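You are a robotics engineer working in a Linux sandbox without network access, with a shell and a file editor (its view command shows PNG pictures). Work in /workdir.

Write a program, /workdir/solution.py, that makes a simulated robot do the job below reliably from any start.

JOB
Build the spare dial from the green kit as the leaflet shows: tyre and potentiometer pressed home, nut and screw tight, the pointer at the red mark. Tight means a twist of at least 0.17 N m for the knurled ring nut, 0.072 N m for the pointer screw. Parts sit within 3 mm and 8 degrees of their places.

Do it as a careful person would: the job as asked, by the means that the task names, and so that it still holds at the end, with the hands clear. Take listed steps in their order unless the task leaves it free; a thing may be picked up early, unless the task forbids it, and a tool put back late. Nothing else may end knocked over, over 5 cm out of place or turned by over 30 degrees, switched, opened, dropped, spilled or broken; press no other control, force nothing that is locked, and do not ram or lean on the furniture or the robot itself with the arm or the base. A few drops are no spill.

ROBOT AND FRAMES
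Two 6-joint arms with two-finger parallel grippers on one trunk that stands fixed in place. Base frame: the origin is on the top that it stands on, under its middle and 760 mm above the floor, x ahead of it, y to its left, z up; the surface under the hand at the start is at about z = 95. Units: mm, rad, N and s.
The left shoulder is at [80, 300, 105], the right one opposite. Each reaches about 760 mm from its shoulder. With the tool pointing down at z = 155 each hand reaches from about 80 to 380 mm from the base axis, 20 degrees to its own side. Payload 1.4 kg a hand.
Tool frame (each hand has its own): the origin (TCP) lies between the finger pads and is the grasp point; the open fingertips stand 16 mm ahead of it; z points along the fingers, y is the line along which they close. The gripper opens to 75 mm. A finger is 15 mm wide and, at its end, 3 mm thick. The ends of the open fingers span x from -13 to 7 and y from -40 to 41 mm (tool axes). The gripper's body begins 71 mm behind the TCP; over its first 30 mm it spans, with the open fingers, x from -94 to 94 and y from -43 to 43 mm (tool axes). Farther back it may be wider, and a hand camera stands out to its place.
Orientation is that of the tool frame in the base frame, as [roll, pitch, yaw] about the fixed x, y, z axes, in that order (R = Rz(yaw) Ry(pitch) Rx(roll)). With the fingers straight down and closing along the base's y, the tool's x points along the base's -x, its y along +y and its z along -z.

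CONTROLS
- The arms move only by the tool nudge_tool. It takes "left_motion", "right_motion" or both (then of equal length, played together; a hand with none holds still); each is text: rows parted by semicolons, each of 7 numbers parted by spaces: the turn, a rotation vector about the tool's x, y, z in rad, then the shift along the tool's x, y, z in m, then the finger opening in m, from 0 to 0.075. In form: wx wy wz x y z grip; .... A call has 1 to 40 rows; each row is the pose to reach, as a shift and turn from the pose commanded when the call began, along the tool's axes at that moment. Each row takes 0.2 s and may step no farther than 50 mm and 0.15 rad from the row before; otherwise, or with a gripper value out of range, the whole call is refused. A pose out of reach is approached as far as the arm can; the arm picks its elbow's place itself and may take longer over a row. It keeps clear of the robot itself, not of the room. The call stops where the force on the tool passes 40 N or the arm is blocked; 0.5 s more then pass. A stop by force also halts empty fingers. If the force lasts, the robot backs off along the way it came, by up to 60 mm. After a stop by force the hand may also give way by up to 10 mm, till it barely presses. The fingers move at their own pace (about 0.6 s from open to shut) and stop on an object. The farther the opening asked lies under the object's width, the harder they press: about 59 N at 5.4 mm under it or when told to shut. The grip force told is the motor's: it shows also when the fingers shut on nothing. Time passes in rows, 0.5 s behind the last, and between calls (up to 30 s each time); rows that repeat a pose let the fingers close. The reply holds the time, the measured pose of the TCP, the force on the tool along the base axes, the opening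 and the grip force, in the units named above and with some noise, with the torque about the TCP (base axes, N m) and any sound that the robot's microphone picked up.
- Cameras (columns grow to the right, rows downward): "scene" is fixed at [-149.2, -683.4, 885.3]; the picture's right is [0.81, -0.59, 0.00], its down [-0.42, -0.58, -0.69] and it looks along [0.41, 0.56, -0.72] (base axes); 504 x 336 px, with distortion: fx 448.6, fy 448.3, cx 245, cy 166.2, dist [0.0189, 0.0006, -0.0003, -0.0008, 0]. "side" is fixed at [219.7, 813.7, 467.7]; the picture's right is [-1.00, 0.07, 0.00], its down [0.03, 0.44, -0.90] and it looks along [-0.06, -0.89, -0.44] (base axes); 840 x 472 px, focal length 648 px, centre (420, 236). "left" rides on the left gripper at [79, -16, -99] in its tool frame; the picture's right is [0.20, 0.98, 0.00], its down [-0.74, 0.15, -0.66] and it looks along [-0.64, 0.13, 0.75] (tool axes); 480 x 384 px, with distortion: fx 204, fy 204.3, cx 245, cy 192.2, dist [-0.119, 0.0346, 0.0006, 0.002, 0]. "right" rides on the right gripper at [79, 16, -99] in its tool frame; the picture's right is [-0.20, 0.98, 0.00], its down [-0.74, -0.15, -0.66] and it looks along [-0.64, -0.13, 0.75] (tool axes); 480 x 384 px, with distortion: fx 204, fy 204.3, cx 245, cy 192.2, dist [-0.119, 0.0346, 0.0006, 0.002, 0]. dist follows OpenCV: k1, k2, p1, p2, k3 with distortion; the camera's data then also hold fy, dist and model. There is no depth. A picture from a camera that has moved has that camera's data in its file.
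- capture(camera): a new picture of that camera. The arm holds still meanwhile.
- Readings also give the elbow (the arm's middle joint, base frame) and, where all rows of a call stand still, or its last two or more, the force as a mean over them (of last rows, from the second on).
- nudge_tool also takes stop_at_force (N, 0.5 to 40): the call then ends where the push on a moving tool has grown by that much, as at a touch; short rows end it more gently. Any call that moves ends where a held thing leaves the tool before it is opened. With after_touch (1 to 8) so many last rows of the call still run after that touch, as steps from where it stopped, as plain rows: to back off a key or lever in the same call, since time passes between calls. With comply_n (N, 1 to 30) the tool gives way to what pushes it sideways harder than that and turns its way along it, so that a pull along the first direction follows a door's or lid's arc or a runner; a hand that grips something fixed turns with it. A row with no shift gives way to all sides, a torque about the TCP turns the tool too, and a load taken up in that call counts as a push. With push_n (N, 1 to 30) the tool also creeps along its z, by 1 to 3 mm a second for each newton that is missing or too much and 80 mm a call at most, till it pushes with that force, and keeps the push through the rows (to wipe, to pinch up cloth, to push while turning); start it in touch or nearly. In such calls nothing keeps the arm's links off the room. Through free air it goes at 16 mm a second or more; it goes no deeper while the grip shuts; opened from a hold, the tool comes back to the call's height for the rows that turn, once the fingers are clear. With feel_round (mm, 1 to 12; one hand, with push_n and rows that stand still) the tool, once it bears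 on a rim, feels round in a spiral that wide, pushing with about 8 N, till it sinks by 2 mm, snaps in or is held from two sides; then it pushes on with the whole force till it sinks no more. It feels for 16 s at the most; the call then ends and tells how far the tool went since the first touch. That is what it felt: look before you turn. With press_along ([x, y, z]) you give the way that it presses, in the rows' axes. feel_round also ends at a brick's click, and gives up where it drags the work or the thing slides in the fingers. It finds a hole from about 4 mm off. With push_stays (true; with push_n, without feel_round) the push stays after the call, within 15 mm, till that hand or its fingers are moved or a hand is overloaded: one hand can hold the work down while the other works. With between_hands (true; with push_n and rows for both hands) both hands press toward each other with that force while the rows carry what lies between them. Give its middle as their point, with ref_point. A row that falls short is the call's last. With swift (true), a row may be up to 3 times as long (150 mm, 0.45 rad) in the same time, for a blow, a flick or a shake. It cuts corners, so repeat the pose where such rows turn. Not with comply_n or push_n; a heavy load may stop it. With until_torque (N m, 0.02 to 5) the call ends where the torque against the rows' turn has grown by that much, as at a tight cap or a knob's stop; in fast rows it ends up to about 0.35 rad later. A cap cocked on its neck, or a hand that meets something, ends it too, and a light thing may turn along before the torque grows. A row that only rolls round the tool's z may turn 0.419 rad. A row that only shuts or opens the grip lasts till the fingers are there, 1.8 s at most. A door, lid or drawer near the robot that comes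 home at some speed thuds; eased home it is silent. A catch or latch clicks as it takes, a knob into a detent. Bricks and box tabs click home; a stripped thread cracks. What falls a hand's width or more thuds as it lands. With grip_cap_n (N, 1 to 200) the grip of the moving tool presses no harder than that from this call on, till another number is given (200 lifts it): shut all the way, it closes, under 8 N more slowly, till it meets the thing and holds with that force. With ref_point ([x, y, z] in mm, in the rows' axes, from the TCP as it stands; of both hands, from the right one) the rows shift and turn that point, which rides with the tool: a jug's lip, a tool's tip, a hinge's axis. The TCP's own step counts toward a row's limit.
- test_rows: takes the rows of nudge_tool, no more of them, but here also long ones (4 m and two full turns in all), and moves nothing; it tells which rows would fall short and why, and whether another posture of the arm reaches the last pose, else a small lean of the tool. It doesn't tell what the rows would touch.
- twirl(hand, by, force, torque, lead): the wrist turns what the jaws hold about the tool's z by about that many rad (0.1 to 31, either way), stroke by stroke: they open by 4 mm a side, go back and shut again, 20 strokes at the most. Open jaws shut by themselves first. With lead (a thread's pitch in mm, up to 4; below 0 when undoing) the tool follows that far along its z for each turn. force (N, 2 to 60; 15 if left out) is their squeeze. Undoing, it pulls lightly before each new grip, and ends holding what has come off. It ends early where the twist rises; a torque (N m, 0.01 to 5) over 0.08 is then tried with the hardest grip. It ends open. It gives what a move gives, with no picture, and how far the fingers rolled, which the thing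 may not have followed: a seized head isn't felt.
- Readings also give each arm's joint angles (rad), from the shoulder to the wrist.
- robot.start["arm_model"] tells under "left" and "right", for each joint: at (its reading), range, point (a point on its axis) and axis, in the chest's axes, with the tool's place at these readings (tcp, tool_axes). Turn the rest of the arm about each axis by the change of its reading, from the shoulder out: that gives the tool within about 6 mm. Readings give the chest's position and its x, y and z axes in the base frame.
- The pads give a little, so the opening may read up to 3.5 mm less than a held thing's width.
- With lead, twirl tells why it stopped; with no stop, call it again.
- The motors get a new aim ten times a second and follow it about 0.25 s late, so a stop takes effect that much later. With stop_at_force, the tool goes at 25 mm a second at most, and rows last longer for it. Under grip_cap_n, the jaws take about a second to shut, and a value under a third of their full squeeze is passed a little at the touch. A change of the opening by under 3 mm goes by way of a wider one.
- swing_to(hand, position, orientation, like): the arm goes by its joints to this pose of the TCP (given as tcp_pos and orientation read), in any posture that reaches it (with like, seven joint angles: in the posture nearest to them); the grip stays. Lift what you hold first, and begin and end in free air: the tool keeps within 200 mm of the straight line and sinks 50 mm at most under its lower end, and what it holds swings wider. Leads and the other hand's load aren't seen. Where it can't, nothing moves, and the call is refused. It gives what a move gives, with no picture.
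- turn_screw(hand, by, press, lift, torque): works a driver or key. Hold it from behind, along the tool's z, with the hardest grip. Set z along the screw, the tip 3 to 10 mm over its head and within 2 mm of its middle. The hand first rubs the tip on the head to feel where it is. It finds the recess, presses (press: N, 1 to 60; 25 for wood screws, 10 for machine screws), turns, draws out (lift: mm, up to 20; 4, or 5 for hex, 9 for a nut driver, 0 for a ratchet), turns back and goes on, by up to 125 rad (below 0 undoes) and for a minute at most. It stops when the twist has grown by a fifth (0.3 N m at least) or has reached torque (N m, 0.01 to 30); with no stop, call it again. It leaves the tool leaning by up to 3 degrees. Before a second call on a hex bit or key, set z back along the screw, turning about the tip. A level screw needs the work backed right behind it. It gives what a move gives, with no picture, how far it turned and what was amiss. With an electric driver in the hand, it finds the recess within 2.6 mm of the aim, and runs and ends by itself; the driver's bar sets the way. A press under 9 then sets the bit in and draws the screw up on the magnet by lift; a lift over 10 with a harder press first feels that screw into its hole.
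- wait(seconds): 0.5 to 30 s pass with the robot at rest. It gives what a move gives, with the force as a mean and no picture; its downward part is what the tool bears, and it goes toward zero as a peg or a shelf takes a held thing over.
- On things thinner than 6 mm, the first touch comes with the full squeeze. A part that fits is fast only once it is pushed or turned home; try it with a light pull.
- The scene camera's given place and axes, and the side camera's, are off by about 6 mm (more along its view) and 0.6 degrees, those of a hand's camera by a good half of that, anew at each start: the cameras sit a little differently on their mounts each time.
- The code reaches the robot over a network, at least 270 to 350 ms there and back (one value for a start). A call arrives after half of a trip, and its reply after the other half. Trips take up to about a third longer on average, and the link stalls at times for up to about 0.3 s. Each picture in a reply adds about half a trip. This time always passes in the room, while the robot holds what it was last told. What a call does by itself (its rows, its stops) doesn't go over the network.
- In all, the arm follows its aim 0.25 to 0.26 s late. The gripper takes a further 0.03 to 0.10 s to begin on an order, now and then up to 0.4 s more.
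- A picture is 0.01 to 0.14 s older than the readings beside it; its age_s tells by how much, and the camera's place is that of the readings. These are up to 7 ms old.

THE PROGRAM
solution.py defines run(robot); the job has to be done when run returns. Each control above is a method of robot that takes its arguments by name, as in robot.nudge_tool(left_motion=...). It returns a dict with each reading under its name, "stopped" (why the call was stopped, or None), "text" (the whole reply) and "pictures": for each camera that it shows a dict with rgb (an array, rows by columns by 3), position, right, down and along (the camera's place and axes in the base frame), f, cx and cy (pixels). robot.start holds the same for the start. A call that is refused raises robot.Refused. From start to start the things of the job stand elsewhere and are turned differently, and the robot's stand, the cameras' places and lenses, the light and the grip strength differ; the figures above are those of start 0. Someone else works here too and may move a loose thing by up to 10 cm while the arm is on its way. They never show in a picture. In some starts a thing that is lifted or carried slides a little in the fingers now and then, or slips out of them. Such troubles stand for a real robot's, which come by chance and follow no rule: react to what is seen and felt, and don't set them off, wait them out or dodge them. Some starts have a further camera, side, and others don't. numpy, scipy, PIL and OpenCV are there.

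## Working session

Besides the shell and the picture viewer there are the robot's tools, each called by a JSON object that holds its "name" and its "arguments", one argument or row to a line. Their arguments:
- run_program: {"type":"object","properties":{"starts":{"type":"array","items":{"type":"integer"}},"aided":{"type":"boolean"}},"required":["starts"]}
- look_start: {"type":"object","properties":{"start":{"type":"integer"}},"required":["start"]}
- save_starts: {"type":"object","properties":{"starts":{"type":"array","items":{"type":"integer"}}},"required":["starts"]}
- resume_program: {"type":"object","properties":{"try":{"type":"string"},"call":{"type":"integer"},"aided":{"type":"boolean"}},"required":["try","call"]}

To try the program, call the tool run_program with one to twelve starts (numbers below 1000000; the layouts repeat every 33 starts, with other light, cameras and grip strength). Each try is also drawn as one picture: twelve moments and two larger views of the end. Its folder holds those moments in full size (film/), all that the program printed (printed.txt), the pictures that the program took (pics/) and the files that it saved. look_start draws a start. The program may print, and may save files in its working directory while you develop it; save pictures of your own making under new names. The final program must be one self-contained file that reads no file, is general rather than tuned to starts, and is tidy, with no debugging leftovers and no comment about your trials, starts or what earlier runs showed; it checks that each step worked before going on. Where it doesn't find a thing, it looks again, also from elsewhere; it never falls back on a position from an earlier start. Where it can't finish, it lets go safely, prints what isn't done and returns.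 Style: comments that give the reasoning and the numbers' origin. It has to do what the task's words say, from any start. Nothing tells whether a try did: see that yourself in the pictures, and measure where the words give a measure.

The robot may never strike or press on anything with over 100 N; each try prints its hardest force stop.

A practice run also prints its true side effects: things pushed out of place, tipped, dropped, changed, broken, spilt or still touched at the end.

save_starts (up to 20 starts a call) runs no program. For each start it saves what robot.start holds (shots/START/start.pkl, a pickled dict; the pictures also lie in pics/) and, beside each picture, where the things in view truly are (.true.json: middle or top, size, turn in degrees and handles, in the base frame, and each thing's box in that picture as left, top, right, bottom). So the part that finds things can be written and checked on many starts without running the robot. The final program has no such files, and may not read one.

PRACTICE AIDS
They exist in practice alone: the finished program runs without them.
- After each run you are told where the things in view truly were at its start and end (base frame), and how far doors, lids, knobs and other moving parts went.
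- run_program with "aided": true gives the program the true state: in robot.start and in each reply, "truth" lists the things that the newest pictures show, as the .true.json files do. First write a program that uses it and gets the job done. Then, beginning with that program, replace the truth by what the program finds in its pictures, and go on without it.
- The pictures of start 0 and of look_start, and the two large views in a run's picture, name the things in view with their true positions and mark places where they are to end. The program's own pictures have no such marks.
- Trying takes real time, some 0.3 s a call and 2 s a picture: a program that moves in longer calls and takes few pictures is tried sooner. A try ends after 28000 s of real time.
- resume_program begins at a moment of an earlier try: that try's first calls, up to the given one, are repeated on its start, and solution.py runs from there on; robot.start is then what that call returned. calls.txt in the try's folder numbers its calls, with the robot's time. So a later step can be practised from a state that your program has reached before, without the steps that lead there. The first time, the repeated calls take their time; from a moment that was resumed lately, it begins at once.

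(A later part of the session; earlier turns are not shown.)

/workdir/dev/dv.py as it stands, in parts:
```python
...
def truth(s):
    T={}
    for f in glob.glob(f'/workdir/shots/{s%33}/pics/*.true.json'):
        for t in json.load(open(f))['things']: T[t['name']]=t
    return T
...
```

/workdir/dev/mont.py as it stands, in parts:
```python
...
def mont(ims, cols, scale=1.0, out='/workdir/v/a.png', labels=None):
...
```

```bash
cd /workdir; ls; ls dev runs src; cat src/a_core.py src/b_board.py
```

```text
__pycache__
dev
pics
runs
shots
solution.py
src
start0
v
dev:
Ts1.pkl
Ts2.pkl
armfit.py
armfit2.py
armfit3.py
atlas.npy
ba1.py
ba2.py
base0.py
cam0.py
dv.py
e1.py
e2.py
e3.py
edge0.py
kin0.py
labels.txt
mk.sh
mklabels.py
mont.py
rec.py
t.py

runs:
003_start0
004_start0
005_start10
005_start13
005_start14
005_start5
005_start6
005_start8

src:
a_core.py
b_board.py
c_arm.py
import cv2
import numpy as np
from scipy.spatial.transform import Rotation

DEG = np.pi / 180
EX, EY, EZ = np.eye(3)


class Trouble(Exception):
    """A step that cannot be finished as things stand."""


# ---------------------------------------------------------------------------- geometry

def pose(p=(0, 0, 0), R=None):
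    T = np.eye(4)
    T[:3, 3] = p
    if R is not None:
        T[:3, :3] = R
    return T


def inv(T):
    return pose(-T[:3, :3].T @ T[:3, 3], T[:3, :3].T)


def rot(v):
    return cv2.Rodrigues(np.asarray(v, float))[0]


def turn_of(R):
    return Rotation.from_matrix(R).as_rotvec()


def apply(T, P):
    return np.asarray(P, float) @ T[:3, :3].T + T[:3, 3]


def moved(T, x):
    """T shifted by x[:3] and turned about its own origin by x[3:], both in the outer frame."""
    return pose(T[:3, 3] + x[:3], rot(x[3:6]) @ T[:3, :3])


def shifted(T, d):
    return pose(T[:3, 3] + d, T[:3, :3])


def between(A, B):
    """The x for which moved(A, x) is B."""
    return np.r_[B[:3, 3] - A[:3, 3], turn_of(B[:3, :3] @ A[:3, :3].T)]


def upright(p, yaw=0.0):
    return pose(p, rot(EZ * yaw))


def pointing_down(p, yaw=0.0, pitch=0.0):
    """A tool pose. Its camera looks toward the heading yaw; pitch tips the fingers that way."""
    return pose(p, rot(EZ * yaw) @ rot(-EY * pitch) @ np.diag([-1.0, 1, -1]))


def yaw_of(T):
    return np.arctan2(T[1, 0] - T[0, 1], T[0, 0] + T[1, 1])


def heading_of(tool):
    return np.arctan2(-tool[0, 1], tool[1, 1])


def tilt_of(T):
    return np.arccos(np.clip(T[2, 2], -1, 1))


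def wrap(a, period=2 * np.pi):
    return (a + period / 2) % period - period / 2


def norm(v):
    return np.linalg.norm(v, axis=-1)


def spread(shift, turn):
    """A pose's covariance from its deviations in mm and in degrees."""
    return np.diag(np.r_[np.ones(3) * shift, np.ones(3) * turn * DEG] ** 2)


# ---------------------------------------------------------------------------- pictures

class View:
    """A picture with its lens. T is the camera's pose, at first as the robot tells it."""

    def __init__(self, picture):
        self.rgb = np.ascontiguousarray(picture['rgb'])
        self.img = cv2.GaussianBlur(self.rgb.astype(np.float32), (0, 0), 0.5)
        self.size = np.array(self.rgb.shape[1::-1])
        axes = np.array([picture['right'], picture['down'], picture['along']], float).T
        self.T = pose(picture['position'], Rotation.from_matrix(axes).as_matrix())
        self.f = np.array([picture['f'], picture.get('fy', picture['f'])], float)
        self.centre = np.array([picture['cx'], picture['cy']]) - 0.5
        self.dist = np.array(picture.get('dist', np.zeros(5)), float)
        self.hidden = np.zeros(self.rgb.shape[:2], np.uint8)   # pixels that show the gripper

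    def project(self, P, T=None):
        T = self.T if T is None else T
        X = (np.asarray(P, float) - T[:3, 3]) @ T[:3, :3]
        depth = np.maximum(X[..., 2], 0.4 * norm(X[..., :2]) + 1e-6)   # behind: far off the picture
        x, y = X[..., 0] / depth, X[..., 1] / depth
        k1, k2, p1, p2, k3 = self.dist
        r2 = x * x + y * y
        k = 1 + r2 * (k1 + r2 * (k2 + r2 * k3))
        u = x * k + 2 * p1 * x * y + p2 * (r2 + 2 * x * x)
        v = y * k + p1 * (r2 + 2 * y * y) + 2 * p2 * x * y
        return np.stack([u, v], -1) * self.f + self.centre

    def on_plane(self, uv, z):
        """Where the rays of these pixels meet the level plane at height z."""
        n = (np.asarray(uv, float) - self.centre) / self.f
        m = cv2.undistortPointsIter(n.reshape(-1, 1, 2), np.eye(3), self.dist, None, None,
                                    (cv2.TERM_CRITERIA_COUNT, 30, 0)).reshape(n.shape)
        ray = np.concatenate([m, np.ones(m.shape[:-1] + (1,))], -1) @ self.T[:3, :3].T
        return self.T[:3, 3] + ray * (z - self.T[2, 3]) / np.minimum(ray[..., 2:], -1e-6)

    def shows(self, uv, margin=3):
        inside = ((uv >= margin) & (uv <= self.size - 1 - margin)).all(-1)
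        at = np.clip(np.round(uv), 0, self.size - 1).astype(int)
        return inside & (self.hidden[at[..., 1], at[..., 0]] == 0)

    def colours(self, uv, img=None):
        img = self.img if img is None else img
        flat = np.asarray(uv, np.float32).reshape(len(uv), -1, 2)
        out = cv2.remap(img, flat[..., 0], flat[..., 1], cv2.INTER_LINEAR,
                        borderMode=cv2.BORDER_REPLICATE)
        return out.reshape(np.shape(uv)[:-1] + img.shape[2:])


def greenness(c):
    """0.15 to 0.3 on the board in any light, about 0 on everything that touches it."""
    return (c[..., 1] - c[..., 0]) / (c[..., 1] + c[..., 0] + 10)


def across(view, P, D, T=None):
    """The pixels of edge points P with tangents D, and their normals (to the right as seen)."""
    uv = view.project(P, T)
    t = view.project(P + 0.2 * D, T) - uv
    t /= norm(t)[:, None] + 1e-9
    return uv, np.stack([-t[:, 1], t[:, 0]], 1)


def find_edges(view, uv, n, reach, test=None):
    """Each pixel's offset along n to the best step of colour within reach, and that step's strength.

    test(before, behind) may rule steps out by the colours on their two sides."""
    s = np.arange(-reach - 2, reach + 2.01, 0.25)
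    side = np.array([-1.0, 0, 1])[:, None] * np.stack([-n[:, 1], n[:, 0]], 1)[:, None, None]
    profile = view.colours(uv[:, None, None] + s[:, None, None] * n[:, None, None] + side).mean(2)
    step = norm(profile[:, 11:-5] - profile[:, 5:-11])             # over 1.5 px, the lens's blur
    before, behind, s = profile[:, :-16], profile[:, 16:], s[8:-8]
    strength = step / (norm(before + behind) / 2 + 25)
    good = strength > 0.035                                        # the grain gives up to 0.03
    good[:, [0, -1]] = False
    good[:, 1:-1] &= (step[:, 1:-1] >= step[:, :-2]) & (step[:, 1:-1] > step[:, 2:])
    if test is not None:
        good &= test(before, behind)
    score = good * np.minimum(strength, 0.2) * np.exp(-0.5 * (s / (0.7 * reach)) ** 2)
    i, k = np.arange(len(uv)), np.clip(score.argmax(1), 1, len(s) - 2)
    a, b, c = step[i, k - 1], step[i, k], step[i, k + 1]
    offset = s[k] + 0.25 * np.clip(0.5 * (a - c) / np.minimum(a - 2 * b + c, -1e-6), -1, 1)
    return offset, strength[i, k] * good[i, k]


def fit_pose(prior, cov, measure, reaches, start=None):
    """The pose that agrees best with a prior and with marks found in pictures.

    measure(T, reach) gives a function of the pose that tells each mark's error in px, and the
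    marks' deviations. Returns the pose, the information from the marks alone and their errors."""
    T = prior if start is None else start
    stiffness = np.linalg.inv(cov)
    probes = np.diag([0.05, 0.05, 0.05, 5e-4, 5e-4, 5e-4])
    for reach in reaches:
        errors, sigma = measure(T, reach)
        for _ in range(4):
            e = errors(T)
            J = np.stack([(errors(moved(T, d)) - e) / d.sum() for d in probes], 1)
            weight = 1 / (1 + (e / max(0.4, reach / 5)) ** 2) / (sigma * max(1, reach / 3)) ** 2
            info = J.T @ (J * weight[:, None])
            T = moved(T, np.linalg.solve(info + stiffness,
                                         stiffness @ between(T, prior) - J.T @ (weight * e)))
    return T, info, errors(T)


def line(a, b, step=2.5, trim=1.0):
    """Points and tangents along a straight edge, without its very ends."""
    a, b = np.array(a, float), np.array(b, float)
    length = norm(b - a)
    along = np.linspace(trim, length - trim, max(2, int((length - 2 * trim) / step) + 1))
    return a + along[:, None] * (b - a) / length, np.tile((b - a) / length, (len(along), 1))


def joined(pieces):
    return [np.concatenate(column) for column in zip(*pieces)]


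# ---------------------------------------------------------------------------- the kit's board
# Everything is planned in the kit's frame: origin on the bench under the hub, x toward the
# leaflet, y to the left. The measures come from fitting edges in many hand-camera pictures.

BOARD = (-85.0, 125.0, -250.0, 250.0)    # x from, x to, y from, y to
BOARD_TOP = 12.0
NEST = (48.5, 53.5, 25.5, 8.0, 17.0)     # its four corners: outer x, outer y, length, width, top
# The printed words: text, middle x, middle y, type size (mm to the em).
WORDS = [('DIAL', 114.0, 15.5, 17.4), ('KIT', 114.0, -22.0, 17.4), ('SCALE', 22.0, 119.0, 9.6),
         ('SCREWDRIVER', 39.5, 209.5, 7.0), ('POINTER', 27.0, -125.5, 9.8),
         ('POTENTIOMETER', -69.5, 201.0, 7.7), ('TYRE', -69.5, 119.0, 9.6),
         ('WASHER', -70.0, -100.0, 9.6), ('RING NUT', -70.0, -158.0, 9.6),
         ('SCREW', -69.5, -212.0, 9.6)]
# The print is a bold grotesque; these are its letters' widths in thousandths of an em.
LETTER_WIDTH = dict(E=667, G=778, I=278, L=611, M=833, O=778, P=667, S=667, T=611, V=667, W=944,
                    Y=667, **{' ': 278})


def word_points(text, x, y, size):
    """Points that cover the ink of a printed word, drawn with OpenCV's stroke font."""
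    scale, strips = 0.03, []                       # px to a thousandth of an em
    for letter in text:
        width = LETTER_WIDTH.get(letter, 722)
        left = 5 if letter in 'ATVWY' else 45 if letter in 'CGOS' else 70
        right = 70 if letter in 'HIMNU' else 45 if letter in 'CDEGOPS' else 10
        strip = np.zeros((round(716 * scale), round(width * scale)), np.uint8)
        if letter != ' ':
            ink = cv2.putText(np.zeros((160, 160), np.uint8), letter, (25, 130), 0, 4, 255, 19)
            u, v, w, h = cv2.boundingRect(ink)
            a, b = round(left * scale), round((width - right) * scale)
            strip[:, a:b] = cv2.resize(ink[v:v + h, u:u + w], (b - a, len(strip)),
                                       interpolation=cv2.INTER_AREA)
        strips.append(strip)
    ink = np.hstack(strips)
    at = (np.argwhere(ink > 127) + 0.5 - np.array(ink.shape) / 2) * size / 1000 / scale
    return np.c_[x - at[:, 0], y - at[:, 1], np.full(len(at), BOARD_TOP)]


WORD_POINTS = [word_points(*word) for word in WORDS]


def find_word(view, points, T, reach):
    """How far the word is, in px, from where the camera pose T shows it; None if it isn't seen."""
    uv = view.project(points, T)
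    if not view.shows(uv, reach + 4).all() or np.linalg.eigvalsh(np.cov(uv.T))[0] < 0.8:
        return None
    low = np.floor(uv.min(0)).astype(int) - 3
    size = np.ceil(uv.max(0)).astype(int) + 4 - low
    fine = np.zeros(size[::-1] * 4, np.float32)
    at = ((uv - low + 0.5) * 4).astype(int)
    np.add.at(fine, (at[:, 1], at[:, 0]), 1)
    ink = cv2.resize(cv2.GaussianBlur(fine, (0, 0), 3.4), tuple(size), interpolation=cv2.INTER_AREA)
    outline = cv2.fillConvexPoly(np.zeros(size[::-1], np.uint8),
                                 cv2.convexHull(np.round(uv - low).astype(np.int32)), 1)
    outline = cv2.dilate(outline, np.ones((5, 5), np.uint8))
    (u0, v0), (u1, v1) = low - reach, low + size + reach
    if min(u0, v0) < 0 or u1 > view.size[0] or v1 > view.size[1]:
        return None
    window = np.log(view.img[v0:v1, u0:u1, 0] + 20)    # red parts white from green best
    match = np.nan_to_num(cv2.matchTemplate(window, ink, cv2.TM_CCOEFF_NORMED, mask=outline),
                          posinf=0, neginf=0)
    v, u = np.unravel_index(match.argmax(), match.shape)
    if match[v, u] < 0.65 or min(u, v) == 0 or max(u, v) == 2 * reach:
        return None
    m = match[v - 1:v + 2, u - 1:u + 2].astype(float)
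    mixed = (m[0, 0] + m[2, 2] - m[0, 2] - m[2, 0]) / 4
    curve = np.array([[m[1, 0] - 2 * m[1, 1] + m[1, 2], mixed],
                      [mixed, m[0, 1] - 2 * m[1, 1] + m[2, 1]]]) - 1e-4 * np.eye(2)
    peak = -np.linalg.solve(curve, np.array([m[1, 2] - m[1, 0], m[2, 1] - m[0, 1]]) / 2)
    return np.array([u, v]) - reach + np.clip(peak, -1, 1)


def board_edges(eye):
    """Where the green ends, seen from eye: the board's rim and the nest. Green lies on the left."""
    x0, x1, y0, y1 = BOARD
    corners = [(x, y, BOARD_TOP) for x, y in ((x0, y0), (x1, y0), (x1, y1), (x0, y1))]
    pieces = [line(a, b, 6, 3) for a, b in zip(corners, corners[1:] + corners[:1])]
    X, Y, length, width, top = NEST
    for sx, sy in ((1, 1), (1, -1), (-1, 1), (-1, -1)):
        path = np.array([(X - length, Y - width), (X - length, Y), (X, Y), (X, Y - length),
                         (X - width, Y - length)])[::sx * sy] * (sx, sy)
        for a, b in zip(path, path[1:]):
            faces_eye = (a[1] - b[1]) * (eye[0] - a[0]) + (b[0] - a[0]) * (eye[1] - a[1]) > 0
            z = BOARD_TOP if faces_eye else top
            pieces.append(line((*a, z), (*b, z), 2.2, 2.5))
    return joined(pieces)


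def board_marks(view, T, reach):
    """The board's edges and words as found in the picture: point, pixel, normal and deviation."""
    P, D = board_edges(T[:3, 3])
    uv, n = across(view, P, D, T)
    seen = view.shows(uv)
    marks = [(np.zeros((0, 3)), np.zeros((0, 2)), np.zeros((0, 2)), np.zeros(0))]
    if seen.any():
        P, uv, n = P[seen], uv[seen], n[seen]
        offset, strength = find_edges(view, uv, n, reach,
                                      lambda a, b: greenness(a) - greenness(b) > 0.06)
        # Edges are found to 0.15 px, but neighbours err alike, so each counts for less.
        marks.append([a[strength > 0] for a in
                      (P, uv + offset[:, None] * n, n, np.full(len(P), 0.7))])
    for points in WORD_POINTS:
        offset = find_word(view, points, T, int(reach) + 1)
        if offset is not None:
            middle = np.tile(points.mean(0), (2, 1))
            marks.append((middle, view.project(middle, T) + offset, np.eye(2), np.full(2, 0.2)))
    return joined(marks)


def fit_board(view, T, cov, reaches, start=None):
    """The camera's pose in the kit's frame, its information, and how many marks agree with it."""
    def measure(T, reach):
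        P, uv, n, sigma = board_marks(view, T, reach)
        return lambda T: ((view.project(P, T) - uv) * n).sum(1), sigma

    T, info, errors = fit_pose(T, cov, measure, reaches, start)
    return T, info, int((np.abs(errors) < 0.7).sum())


def find_board(views, within=900):
    """The kit's frame in the views' frame, from the green that they show, or None."""
    cell = 3.0
    xs = ys = np.arange(-within - 270, within + 270, cell)
    grid = np.stack(np.broadcast_arrays(xs[:, None], ys, BOARD_TOP), -1)
    evidence = np.zeros(grid.shape[:2], np.float32)
    for view in views:
        uv = view.project(grid)
        c, seen = view.colours(uv), view.shows(uv)
        if seen.any():
            c = c / np.median(c[seen], 0) * 100         # most of the bench is grey
            green = (greenness(c) > 0.1) & (c[..., 1] > c[..., 2])
            evidence += seen * np.where(green, 1, -0.25)    # an arm may hide the green
    best = (0, None)
    r = np.arange(-100, 101) * cell
    for yaw in np.arange(-60, 61, 2) * DEG:
        x = r[:, None] * np.cos(yaw) + r * np.sin(yaw)
        y = r * np.cos(yaw) - r[:, None] * np.sin(yaw)
        outside = np.max([BOARD[0] - x, x - BOARD[1], BOARD[2] - y, y - BOARD[3]], 0)
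        nest = (np.abs(x) < NEST[0] - 8) & (np.abs(y) < NEST[1] - 8)
        shape = np.where(nest, -2, np.where(outside < 0, 1, -2.0 * (outside < 25)))
        score = cv2.filter2D(evidence, -1, shape.astype(np.float32), borderType=cv2.BORDER_CONSTANT)
        i, j = np.unravel_index(score.argmax(), score.shape)
        if score[i, j] > max(best[0], 1000):            # a tenth of the board, seen once
            best = (score[i, j], upright((xs[i], ys[j], 0), yaw))
    return best[1]
```

```bash
cd /workdir; cat src/c_arm.py; cat dev/mk.sh dev/rec.py dev/dv.py dev/mont.py dev/e3.py
```

```text
# ---------------------------------------------------------------------------- the arms

JOINTS = [0, 1, 3, 4, 5, 6]     # the readings list a seventh joint, which does not move
OPEN = 75.0


class Chain:
    """An arm's kinematics in the base frame, as the robot tells them."""

    def __init__(self, start, side):
        model = start['arm_model'][side]
        chest = pose(start['chest position'], np.array(start['chest axes']).T)
        self.zero = np.array(model['at'])[JOINTS]
        self.limits = np.array(model['range'])[JOINTS]
        self.points = apply(chest, np.array(model['point'])[JOINTS])
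        axes = np.array(model['axis'])[JOINTS] @ chest[:3, :3].T
        self.axes = axes / norm(axes)[:, None]
        axes = Rotation.from_matrix(np.array(model['tool_axes']).T).as_matrix()
        self.tool = chest @ pose(model['tcp'], axes)

    def forward(self, q):
        """The tool's pose, and a point on each joint's axis and that axis."""
        R, p, points, axes = np.eye(3), np.zeros(3), np.empty((6, 3)), np.empty((6, 3))
        for i, angle in enumerate(q - self.zero):
            points[i], axes[i] = R @ self.points[i] + p, R @ self.axes[i]
            R = R @ rot(self.axes[i] * angle)
            p = points[i] - R @ self.points[i]
        return pose(p, R) @ self.tool, points, axes

    def inverse(self, T, q):
        """The joint angles for the tool pose T that lie next to q, or None."""
        q = np.array(q, float)
        scale = np.array([1, 1, 1, 200, 200, 200.0])     # weighs a rad like the wrist's length
        for _ in range(25):
            at, points, axes = self.forward(q)
            error = between(at, T) * scale
            if norm(error) < 0.02:
                return q
            J = np.hstack([np.cross(axes, at[:3, 3] - points), axes]).T * scale[:, None]
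            step = np.linalg.solve(J.T @ J + 4 * np.eye(6), J.T @ error)
            q += step * min(1, 0.5 / np.abs(step).max())
        return None

    def leeway(self, q):
        return np.minimum(q - self.limits[:, 0], self.limits[:, 1] - q).min()


class Hand:
    """One arm. It learns from every picture of the board where its tool truly is.

    A Kalman filter holds what parts the readings from the truth: the kit's place as this arm
    meets it, each joint's offset, the sag of the three joints that carry weight, the camera's
    seat, and a remainder (play in the joints) that fades as the arm moves on."""

    BASE, OFFSET, SAG, SEAT, REST = (slice(0, 6), slice(6, 12), slice(12, 15), slice(15, 21),
                                     slice(21, 27))
    REST_SPREAD = spread(1.0, 0.2)

    def __init__(self, robot, side, kit):
        self.robot, self.side = robot, side
        self.chain = Chain(robot.start, side)
        self.base = inv(kit)
        self.state = np.zeros(27)
        self.cov = np.diag(np.r_[[25, 25, 10], np.array([0.4, 0.4, 3]) * DEG,
                                 np.array([1.5, 2, 2, 3, 2.5, 2]) * DEG,
                                 np.array([0.5, 0.5, 1]) * DEG,
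                                 [2, 2, 2], np.full(3, 0.25 * DEG), np.ones(6)] ** 2)
        self.cov[self.REST, self.REST] = self.REST_SPREAD
        self.q = None
        self.note(robot.start)
        self.aim = self.read
        self.opening = self.width
        self.lens = inv(self.read) @ View(robot.start['pictures'][side]).T

    # -- where the hand is

    def note(self, reply):
        """Takes in a reply's readings."""
        get = lambda name: reply[f'{self.side}_{name}']
        self.reply, self.width, self.force = reply, get('width'), np.array(get('force'))
        self.read = pose(get('tcp_pos'), Rotation.from_euler('xyz', get('orientation')).as_matrix())
        coarse = np.array(get('joint angles'))[JOINTS]
        q = self.chain.inverse(self.read, coarse)
        q = coarse if q is None else q
        if self.q is not None:
            kept = np.exp(-np.abs(q - self.q).sum() / 0.8)
            self.state[self.REST] *= kept
            self.cov[self.REST] *= kept
            self.cov[:, self.REST] *= kept
            self.cov[self.REST, self.REST] += (1 - kept ** 2) * self.REST_SPREAD
        self.q = q

    def true_pose(self, q, state=None):
        """The tool's pose in the kit's frame when the joints read q."""
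        x = self.state if state is None else state
        T, points, axes = self.chain.forward(q)
        # The weight's lever about the shoulder, elbow and wrist, less its usual size.
        lever = np.cross(T[:3, 3] - 90 * T[:3, 2] - 40 * T[:3, 0] - points[1:4], -EZ)
        load = ((lever * axes[1:4]).sum(1) - (300, 250, 0)) / 150
        q = q + x[self.OFFSET] + np.r_[0, x[self.SAG] * load, 0, 0]
        T = moved(np.eye(4), x[self.BASE]) @ self.base @ self.chain.forward(q)[0]
        return moved(T, x[self.REST])

    def camera_seat(self, state=None):
        return moved(self.lens, (self.state if state is None else state)[self.SEAT])

    @property
    def tool(self):
        return self.true_pose(self.q)

    def reading_for(self, T, q=None):
        """The joint readings at which the tool truly has the pose T, or None."""
        q = self.q if q is None else q
        for _ in range(5):
            error = inv(self.true_pose(q)) @ T
            if norm(error[:3, 3]) < 0.05 and norm(turn_of(error[:3, :3])) < 3e-4:
                break
            q = self.chain.inverse(self.chain.forward(q)[0] @ error, q)
            if q is None:
                break
        return q

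    def expect(self, model):
        """A pose that model(state) gives, its slopes by the state, and its covariance."""
        T = model(self.state)
        slopes = np.stack([between(T, model(self.state + d)) for d in np.eye(27) * 1e-4], 1) * 1e4
        return T, slopes, slopes @ self.cov @ slopes.T

    def learn(self, model, found, info):
        """Updates the state with a pose that was fitted under the prior from expect(model)."""
        T, slopes, cov = self.expect(model)
        gain = self.cov @ slopes.T @ np.linalg.inv(cov)
        for _ in range(3):
            self.state = self.state + gain @ between(model(self.state), found)
        left = np.linalg.inv(np.linalg.inv(cov) + info)
        self.cov = self.cov - gain @ (cov - left) @ gain.T
        self.cov = (self.cov + self.cov.T) / 2

    def camera(self, state):
        return self.true_pose(self.q, state) @ self.camera_seat(state)

    def locate(self, view):
        """Finds the camera's pose from the board in its picture; tells whether that worked."""
        T, _, cov = self.expect(self.camera)
        found, count = None, 0
        if np.trace(cov[:3, :3]) < 8 ** 2:
            found, info, count = fit_board(view, T, cov, (6, 3, 2))
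        if count < 60:
            # Far from sure: begin also where the green as a whole puts the board.
            view.T = T
            kit = find_board([view], 150)
            for start in [T] + ([] if kit is None else [inv(kit) @ T]):
                wide = fit_board(view, T, cov, (22, 15, 10, 6, 3, 2), start)
                if wide[2] > count + 10:
                    found, info, count = wide
        error = np.zeros(6) if found is None else between(T, found)
        view.located = count >= 40 and error @ np.linalg.solve(cov, error) < 100
        if view.located:
            self.learn(self.camera, found, info)
        view.T, view.tool = self.camera(self.state), self.tool
        return view.located

    def look(self):
        view = View(self.robot.capture(camera=self.side)['pictures'][self.side])
        self.locate(view)
        return view

    # -- moving

    def send(self, aims, openings=None, **options):
        """Plays poses given in the readings' terms, a row each. Tells whether the call was stopped."""
        openings = [self.opening] * len(aims) if openings is None else openings
        rows = []
        for T, opening in zip(aims, openings):
            step = inv(self.aim) @ T
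            numbers = np.r_[turn_of(step[:3, :3]), step[:3, 3] / 1000, np.clip(opening, 0, OPEN) / 1000]
            rows.append(' '.join(f'{v:.6f}' for v in numbers))
        reply = self.robot.nudge_tool(**{f'{self.side}_motion': '; '.join(rows)}, **options)
        self.note(reply)
        self.aim, self.opening = aims[-1], openings[-1]
        if reply['stopped'] or 'out of reach' in reply['text'] or 'push_n' in options:
            self.aim = self.read        # the robot has changed its command to about this
        return bool(reply['stopped'])

    def rows_to(self, aim, start=None, speed=35.0):
        """Poses on the straight way to aim, at most speed mm and 0.13 rad apart."""
        start = self.aim if start is None else start
        way = between(start, aim)
        count = int(max(norm(way[:3]) / speed, norm(way[3:]) / 0.13)) + 1
        return [moved(start, way * k / count) for k in range(1, count + 1)]

    def aim_for(self, T):
        q = self.reading_for(T)
        if q is None or self.chain.leeway(q) < 0:
            raise Trouble(f'the {self.side} hand cannot reach a place')
        return self.chain.forward(q)[0]

    def go(self, T, speed=35.0, **options):
        """Straight to the true pose T."""
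        return self.send(self.rows_to(self.aim_for(T), speed=speed), **options)

    def grip(self, opening, **options):
        self.send([self.aim], [opening], **options)
#!/bin/bash
# mk.sh experiment.py : a development build
cd /workdir; cat src/[a-y]_*.py dev/rec.py dev/$1 > solution.py; python3 -m py_compile solution.py; date


# ---- development only: records every call
import pickle, time, traceback
np.set_printoptions(precision=2, suppress=True, linewidth=170)
class Recorder:
    def __init__(s, robot):
        s.robot, s.start, s.Refused, s.log = robot, robot.start, robot.Refused, [dict(name='start', r=robot.start)]
        s.truth = {}; s.see(robot.start)
    def see(s, r):
        t = r.get('truth')
        if t:
            for x in (t['things'] if isinstance(t, dict) else t): s.truth[x['name']] = x
    def __getattr__(s, name):
        def call(**kw):
            r = getattr(s.robot, name)(**kw)
            s.log.append(dict(name=name, kw=kw, r=r)); s.see(r)
            return r
        return call
    def mark(s, **kw): s.log[-1].update(kw)
    def save(s): pickle.dump(s.log, open('log.pkl', 'wb'))
def run(robot):
    global REC
    REC = Recorder(robot); t0 = time.time()
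    try: main(REC)
    except Exception: traceback.print_exc(file=__import__('sys').stdout)
    finally:
        REC.save(); print('real', round(time.time()-t0), 'cpu', round(time.process_time()))
import pickle, glob, json, sys, time, os
for f in sorted(glob.glob('/workdir/src/[a-y]_*.py')): exec(compile(open(f).read(),f,'exec'))
from mont import *
np.set_printoptions(precision=2, suppress=True, linewidth=170)
def draw(view, uvs, scale=3, box=None, gamma=0.7, r=10):
    x0,y0,x1,y1 = box if box is not None else (0,0,*view.size)
    x0,y0=max(0,int(x0)),max(0,int(y0)); x1,y1=max(int(x1),x0+5),max(int(y1),y0+5)
    im = cv2.resize((255*(view.rgb[y0:y1,x0:x1]/255.)**gamma).astype(np.uint8),None,fx=scale,fy=scale,interpolation=cv2.INTER_CUBIC)
    for uv,col in zip(uvs,[(255,0,0),(0,255,255),(255,255,0),(255,0,255)]):
        for p in np.reshape(uv,(-1,2)):
            q=((p-[x0,y0]+.5)*scale-.5)
            if 0<=q[0]<im.shape[1] and 0<=q[1]<im.shape[0]: cv2.circle(im,(int(round(q[0]*16)),int(round(q[1]*16))),r,col,-1,cv2.LINE_AA,4)
    return im
def start(s): return pickle.load(open(f'/workdir/shots/{s}/start.pkl','rb'))
def truth(s):
    T={}
    for f in glob.glob(f'/workdir/shots/{s%33}/pics/*.true.json'):
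        for t in json.load(open(f))['things']: T[t['name']]=t
    return T
def kit_y(s): return truth(s)['scale disc']['centre'][1]-118
import sys, cv2, numpy as np
def mont(ims, cols, scale=1.0, out='/workdir/v/a.png', labels=None):
    ims=[cv2.resize(i,None,fx=scale,fy=scale,interpolation=cv2.INTER_CUBIC) if scale!=1 else i.copy() for i in ims]
    ims=[i if i.ndim==3 else np.dstack([i]*3) for i in ims]
    h=max(i.shape[0] for i in ims); w=max(i.shape[1] for i in ims)
    rows=(len(ims)+cols-1)//cols
    W=np.zeros((rows*h,cols*w,3),np.uint8)
    for k,i in enumerate(ims):
        i=np.ascontiguousarray(i)
        if labels: cv2.putText(i,str(labels[k]),(3,14),0,0.45,(255,255,0),1,cv2.LINE_AA)
        W[k//cols*h:k//cols*h+i.shape[0],k%cols*w:k%cols*w+i.shape[1]]=i
    cv2.imwrite(out,W[...,::-1])
def rd(f): return cv2.imread(f)[...,::-1]
if __name__=='__main__':
    fs=sys.argv[3:]
    mont([rd(f) for f in fs],int(sys.argv[1]),float(sys.argv[2]),labels=[f.split('/')[-1][:-4] for f in fs])
def main(robot):
    st = robot.start
    kit = find_board([View(st['pictures'][c]) for c in ('scene','side') if c in st['pictures']])
    L, R = Hand(robot,'left',kit), Hand(robot,'right',kit)
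    ky = robot.truth['scale disc']['centre'][1]-118
    def go(h, p, yaw=0, pitch=0, look=True, tag='', opening=None):
        if opening is not None: h.opening = opening
        try: stopped = h.go(pointing_down(p, yaw*DEG, pitch*DEG))
        except Trouble: print('skip', p, yaw); return
        if stopped or 'reach' in h.reply['text']: print('!!', p, h.reply['stopped'], [l for l in h.reply['text'].split('\n') if 'reach' in l])
        if look:
            before = h.tool; v = h.look(); robot.mark(tag=tag, T=v.T, tool=v.tool, side=h.side, width=h.width)
            d = between(before, h.tool); print(tag, v.located, d[:3], d[3:]/DEG)
    def at(name): return np.array(robot.truth[name]['centre'])-[265,ky,0]
    go(L, L.tool[:3,3]+[-50,0,45], 0, 10, look=False)
    go(L, (30,100,185), -20, 15, tag='first')
    go(L, (0,40,130), -30, 0, tag='second')
    for w in (75,40,12,0):
        go(L, (-20,-60,80), -45, 0, tag='finger', opening=w)
    go(L, (-20,60,130), -30, 0, opening=75, look=False)
    p = at('spare potentiometer')
    go(L, (p[0],p[1],150), 0, 0, tag='pot')
    for yaw in (0,-60,60):
        go(L, (p[0]+15*np.cos(yaw*DEG),p[1]+15*np.sin(yaw*DEG),p[2]+55), yaw, 0, tag='pot')
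    go(L, (p[0],p[1],150), 0, 0, look=False)
    go(L, (70,212,145), 0, 0, tag='driver')
    go(L, (70,212,145), -70, 0, tag='driver')
    go(L, (0,300,150), 0, 0, look=False)
    go(R, R.tool[:3,3]+[-100,20,35], 0, 10, look=False)
    go(R, (-45,-330,175), 20, 10, look=False)
    go(R, (-45,-200,175), 40, 10, tag='first')
    for w in (75,40,12,0):
        go(R, (0,-140,80), 60, 0, tag='finger', opening=w)
    go(R, (-20,-200,55), 50, 0, tag='screw', opening=60)
    go(R, (-30,-212,55), 100, 0, tag='screw')
    p = at('knurled ring nut')
    go(R, (p[0],p[1],55), 50, 0, tag='nut')
    go(R, (-30,-100,55), 50, 0, tag='washer')
```

View /workdir/start0/pics/000_side.png

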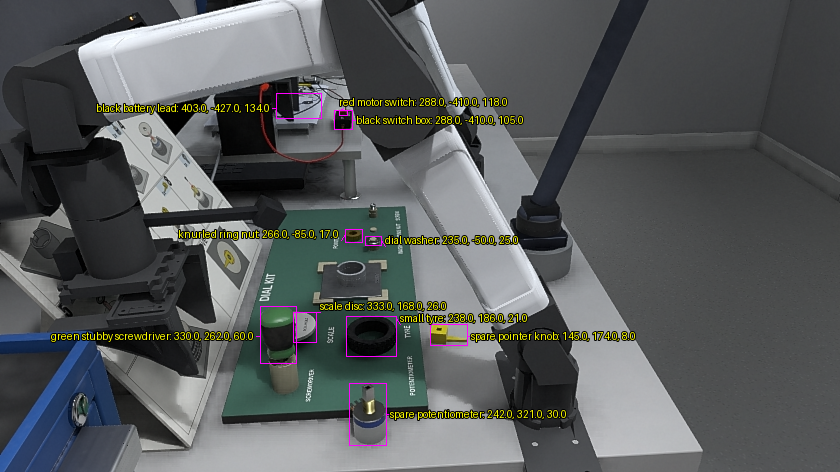

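```bash
cd /workdir/dev; cat > t.py <<'E'
exec(open('dv.py').read())
L=pickle.load(open('/workdir/runs/005_start5/log.pkl','rb'))
C=[e for e in L if e['name']=='capture']
ims=[list(e['r']['pictures'].values())[0]['rgb'] for e in C]
mont(ims,5,0.8,labels=[f"{i} {e['tag']} {e['side']}" for i,e in enumerate(C)])
print(json.dumps(truth(5),indent=0).replace('\n',' ')[:5000])
E
python3 t.py
```

```text
{ "scale disc": { "name": "scale disc", "centre": [ 333.0, 168.0, 26.0 ], "size": [ 56.0, 56.0, 4.0 ], "yaw": -90.0, "tilt": 0, "foot_top_z": [ 24.0, 28.0 ], "box": [ 43, -8, 136, 61 ] }, "dial washer": { "name": "dial washer", "centre": [ 235.0, -50.0, 25.0 ], "size": [ 23.0, 23.0, 2.0 ], "yaw": -90.0, "tilt": 0, "foot_top_z": [ 24.0, 26.0 ] }, "spare pointer knob": { "name": "spare pointer knob", "centre": [ 326.0, -128.0, 20.0 ], "size": [ 44.0, 19.0, 15.0 ], "yaw": -32.0, "tilt": 0, "foot_top_z": [ 12.0, 27.0 ] }, "small tyre": { "name": "small tyre", "centre": [ 213.0, 154.0, 21.0 ], "size": [ 57.0, 57.0, 18.0 ], "yaw": 13.0, "tilt": 0, "foot_top_z": [ 12.0, 30.0 ] }, "spare potentiometer": { "name": "spare potentiometer", "centre": [ 269.0, 339.0, 30.0 ], "size": [ 32.0, 38.0, 59.0 ], "yaw": 42.0, "tilt": 0, "foot_top_z": [ 0.0, 59.0 ] }, "knurled ring nut": { "name": "knurled ring nut", "centre": [ 224.0, -76.0, 17.0 ], "size": [ 24.0, 24.0, 9.0 ], "yaw": 76.0, "tilt": 0, "foot_top_z": [ 12.0, 21.0 ] }, "black battery lead": { "name": "black battery lead", "centre": [ 405.0, -424.0, 133.0 ], "corners": [ [ 481.0, -294.0, 203.0 ], [ 481.0, -294.0, 203.0 ], [ 346.0, -564.0, 110.0 ], [ 358.0, -579.0, 113.0 ] ], "top_z": 204.0 }, "loose-ended white wire": { "name": "loose-ended white wire", "centre": [ 405.0, -474.0, 120.0 ], "corners": [ [ 401.0, -426.0, 109.0 ], [ 397.0, -422.0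, 109.0 ], [ 403.0, -522.0, 117.0 ], [ 406.0, -525.0, 115.0 ] ], "top_z": 136.0 }, "thin red wire": { "name": "thin red wire", "centre": [ 422.0, -479.0, 118.0 ], "corners": [ [ 441.0, -452.0, 121.0 ], [ 416.0, -450.0, 112.0 ], [ 421.0, -532.0, 123.0 ], [ 421.0, -532.0, 123.0 ] ], "top_z": 127.0 }, "red motor switch": { "name": "red motor switch", "centre": [ 288.0, -410.0, 118.0 ], "handles": [ [ 288.0, -411.0, 121.0 ] ], "moves": "turns", "axis": [ 1.0, 0.0, 0.0 ], "pivot": [ 288.0, -410.0, 116.0 ], "now": 12.0, "shut_open": [ -12.0, 12.0 ] }, "green stubby screwdriver": { "name": "green stubby screwdriver", "centre": [ 330.0, 262.0, 60.0 ], "size": [ 95.0, 36.0, 33.0 ], "yaw": 96.0, "tilt": 83, "foot_top_z": [ 11.0, 110.0 ], "handles": [ [ 330.0, 258.0, 86.0 ] ], "box": [ 160, -8, 232, 67 ] }, "blue controller board": { "name": "blue controller board", "centre": [ 469.0, -445.0, 144.0 ], "size": [ 72.0, 61.0, 80.0 ], "yaw": 42.0, "tilt": 90, "foot_top_z": [ 108.0, 180.0 ] }, "grey usb plug": { "name": "grey usb plug", "centre": [ 476.0, -394.0, 117.0 ], "size": [ 11.0, 13.0, 34.0 ], "yaw": 67.0, "tilt": 90, "foot_top_z": [ 112.0, 123.0 ] }, "black switch box": { "name": "black switch box", "centre": [ 288.0, -410.0, 105.0 ], "size": [ 70.0, 32.0, 20.0 ], "yaw": -90.0, "tilt": 0, "foot_top_z": [ 95.0, 115.0 ] }, "short white wire": { "name": "short white wire", "centre": [ 445.0, -498.0, 125.0 ], "corners": [ [ 455.0, -479.0, 130.0 ], [ 442.0, -473.0, 121.0 ], [ 427.0, -528.0, 120.0 ], [ 427.0, -528.0, 120.0 ] ], "top_z": 130.0 }, "yellow lamp wire": { "name": "yellow lamp wire", "centre": [ 494.0, -418.0, 135.0 ], "corners": [ [ 496.0, -408.0, 145.0 ], [ 496.0, -408.0, 140.0 ], [ 488.0, -440.0, 122.0 ], [ 488.0, -440.0, 122.0 ] ], "top_z": 161.0 } }
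```

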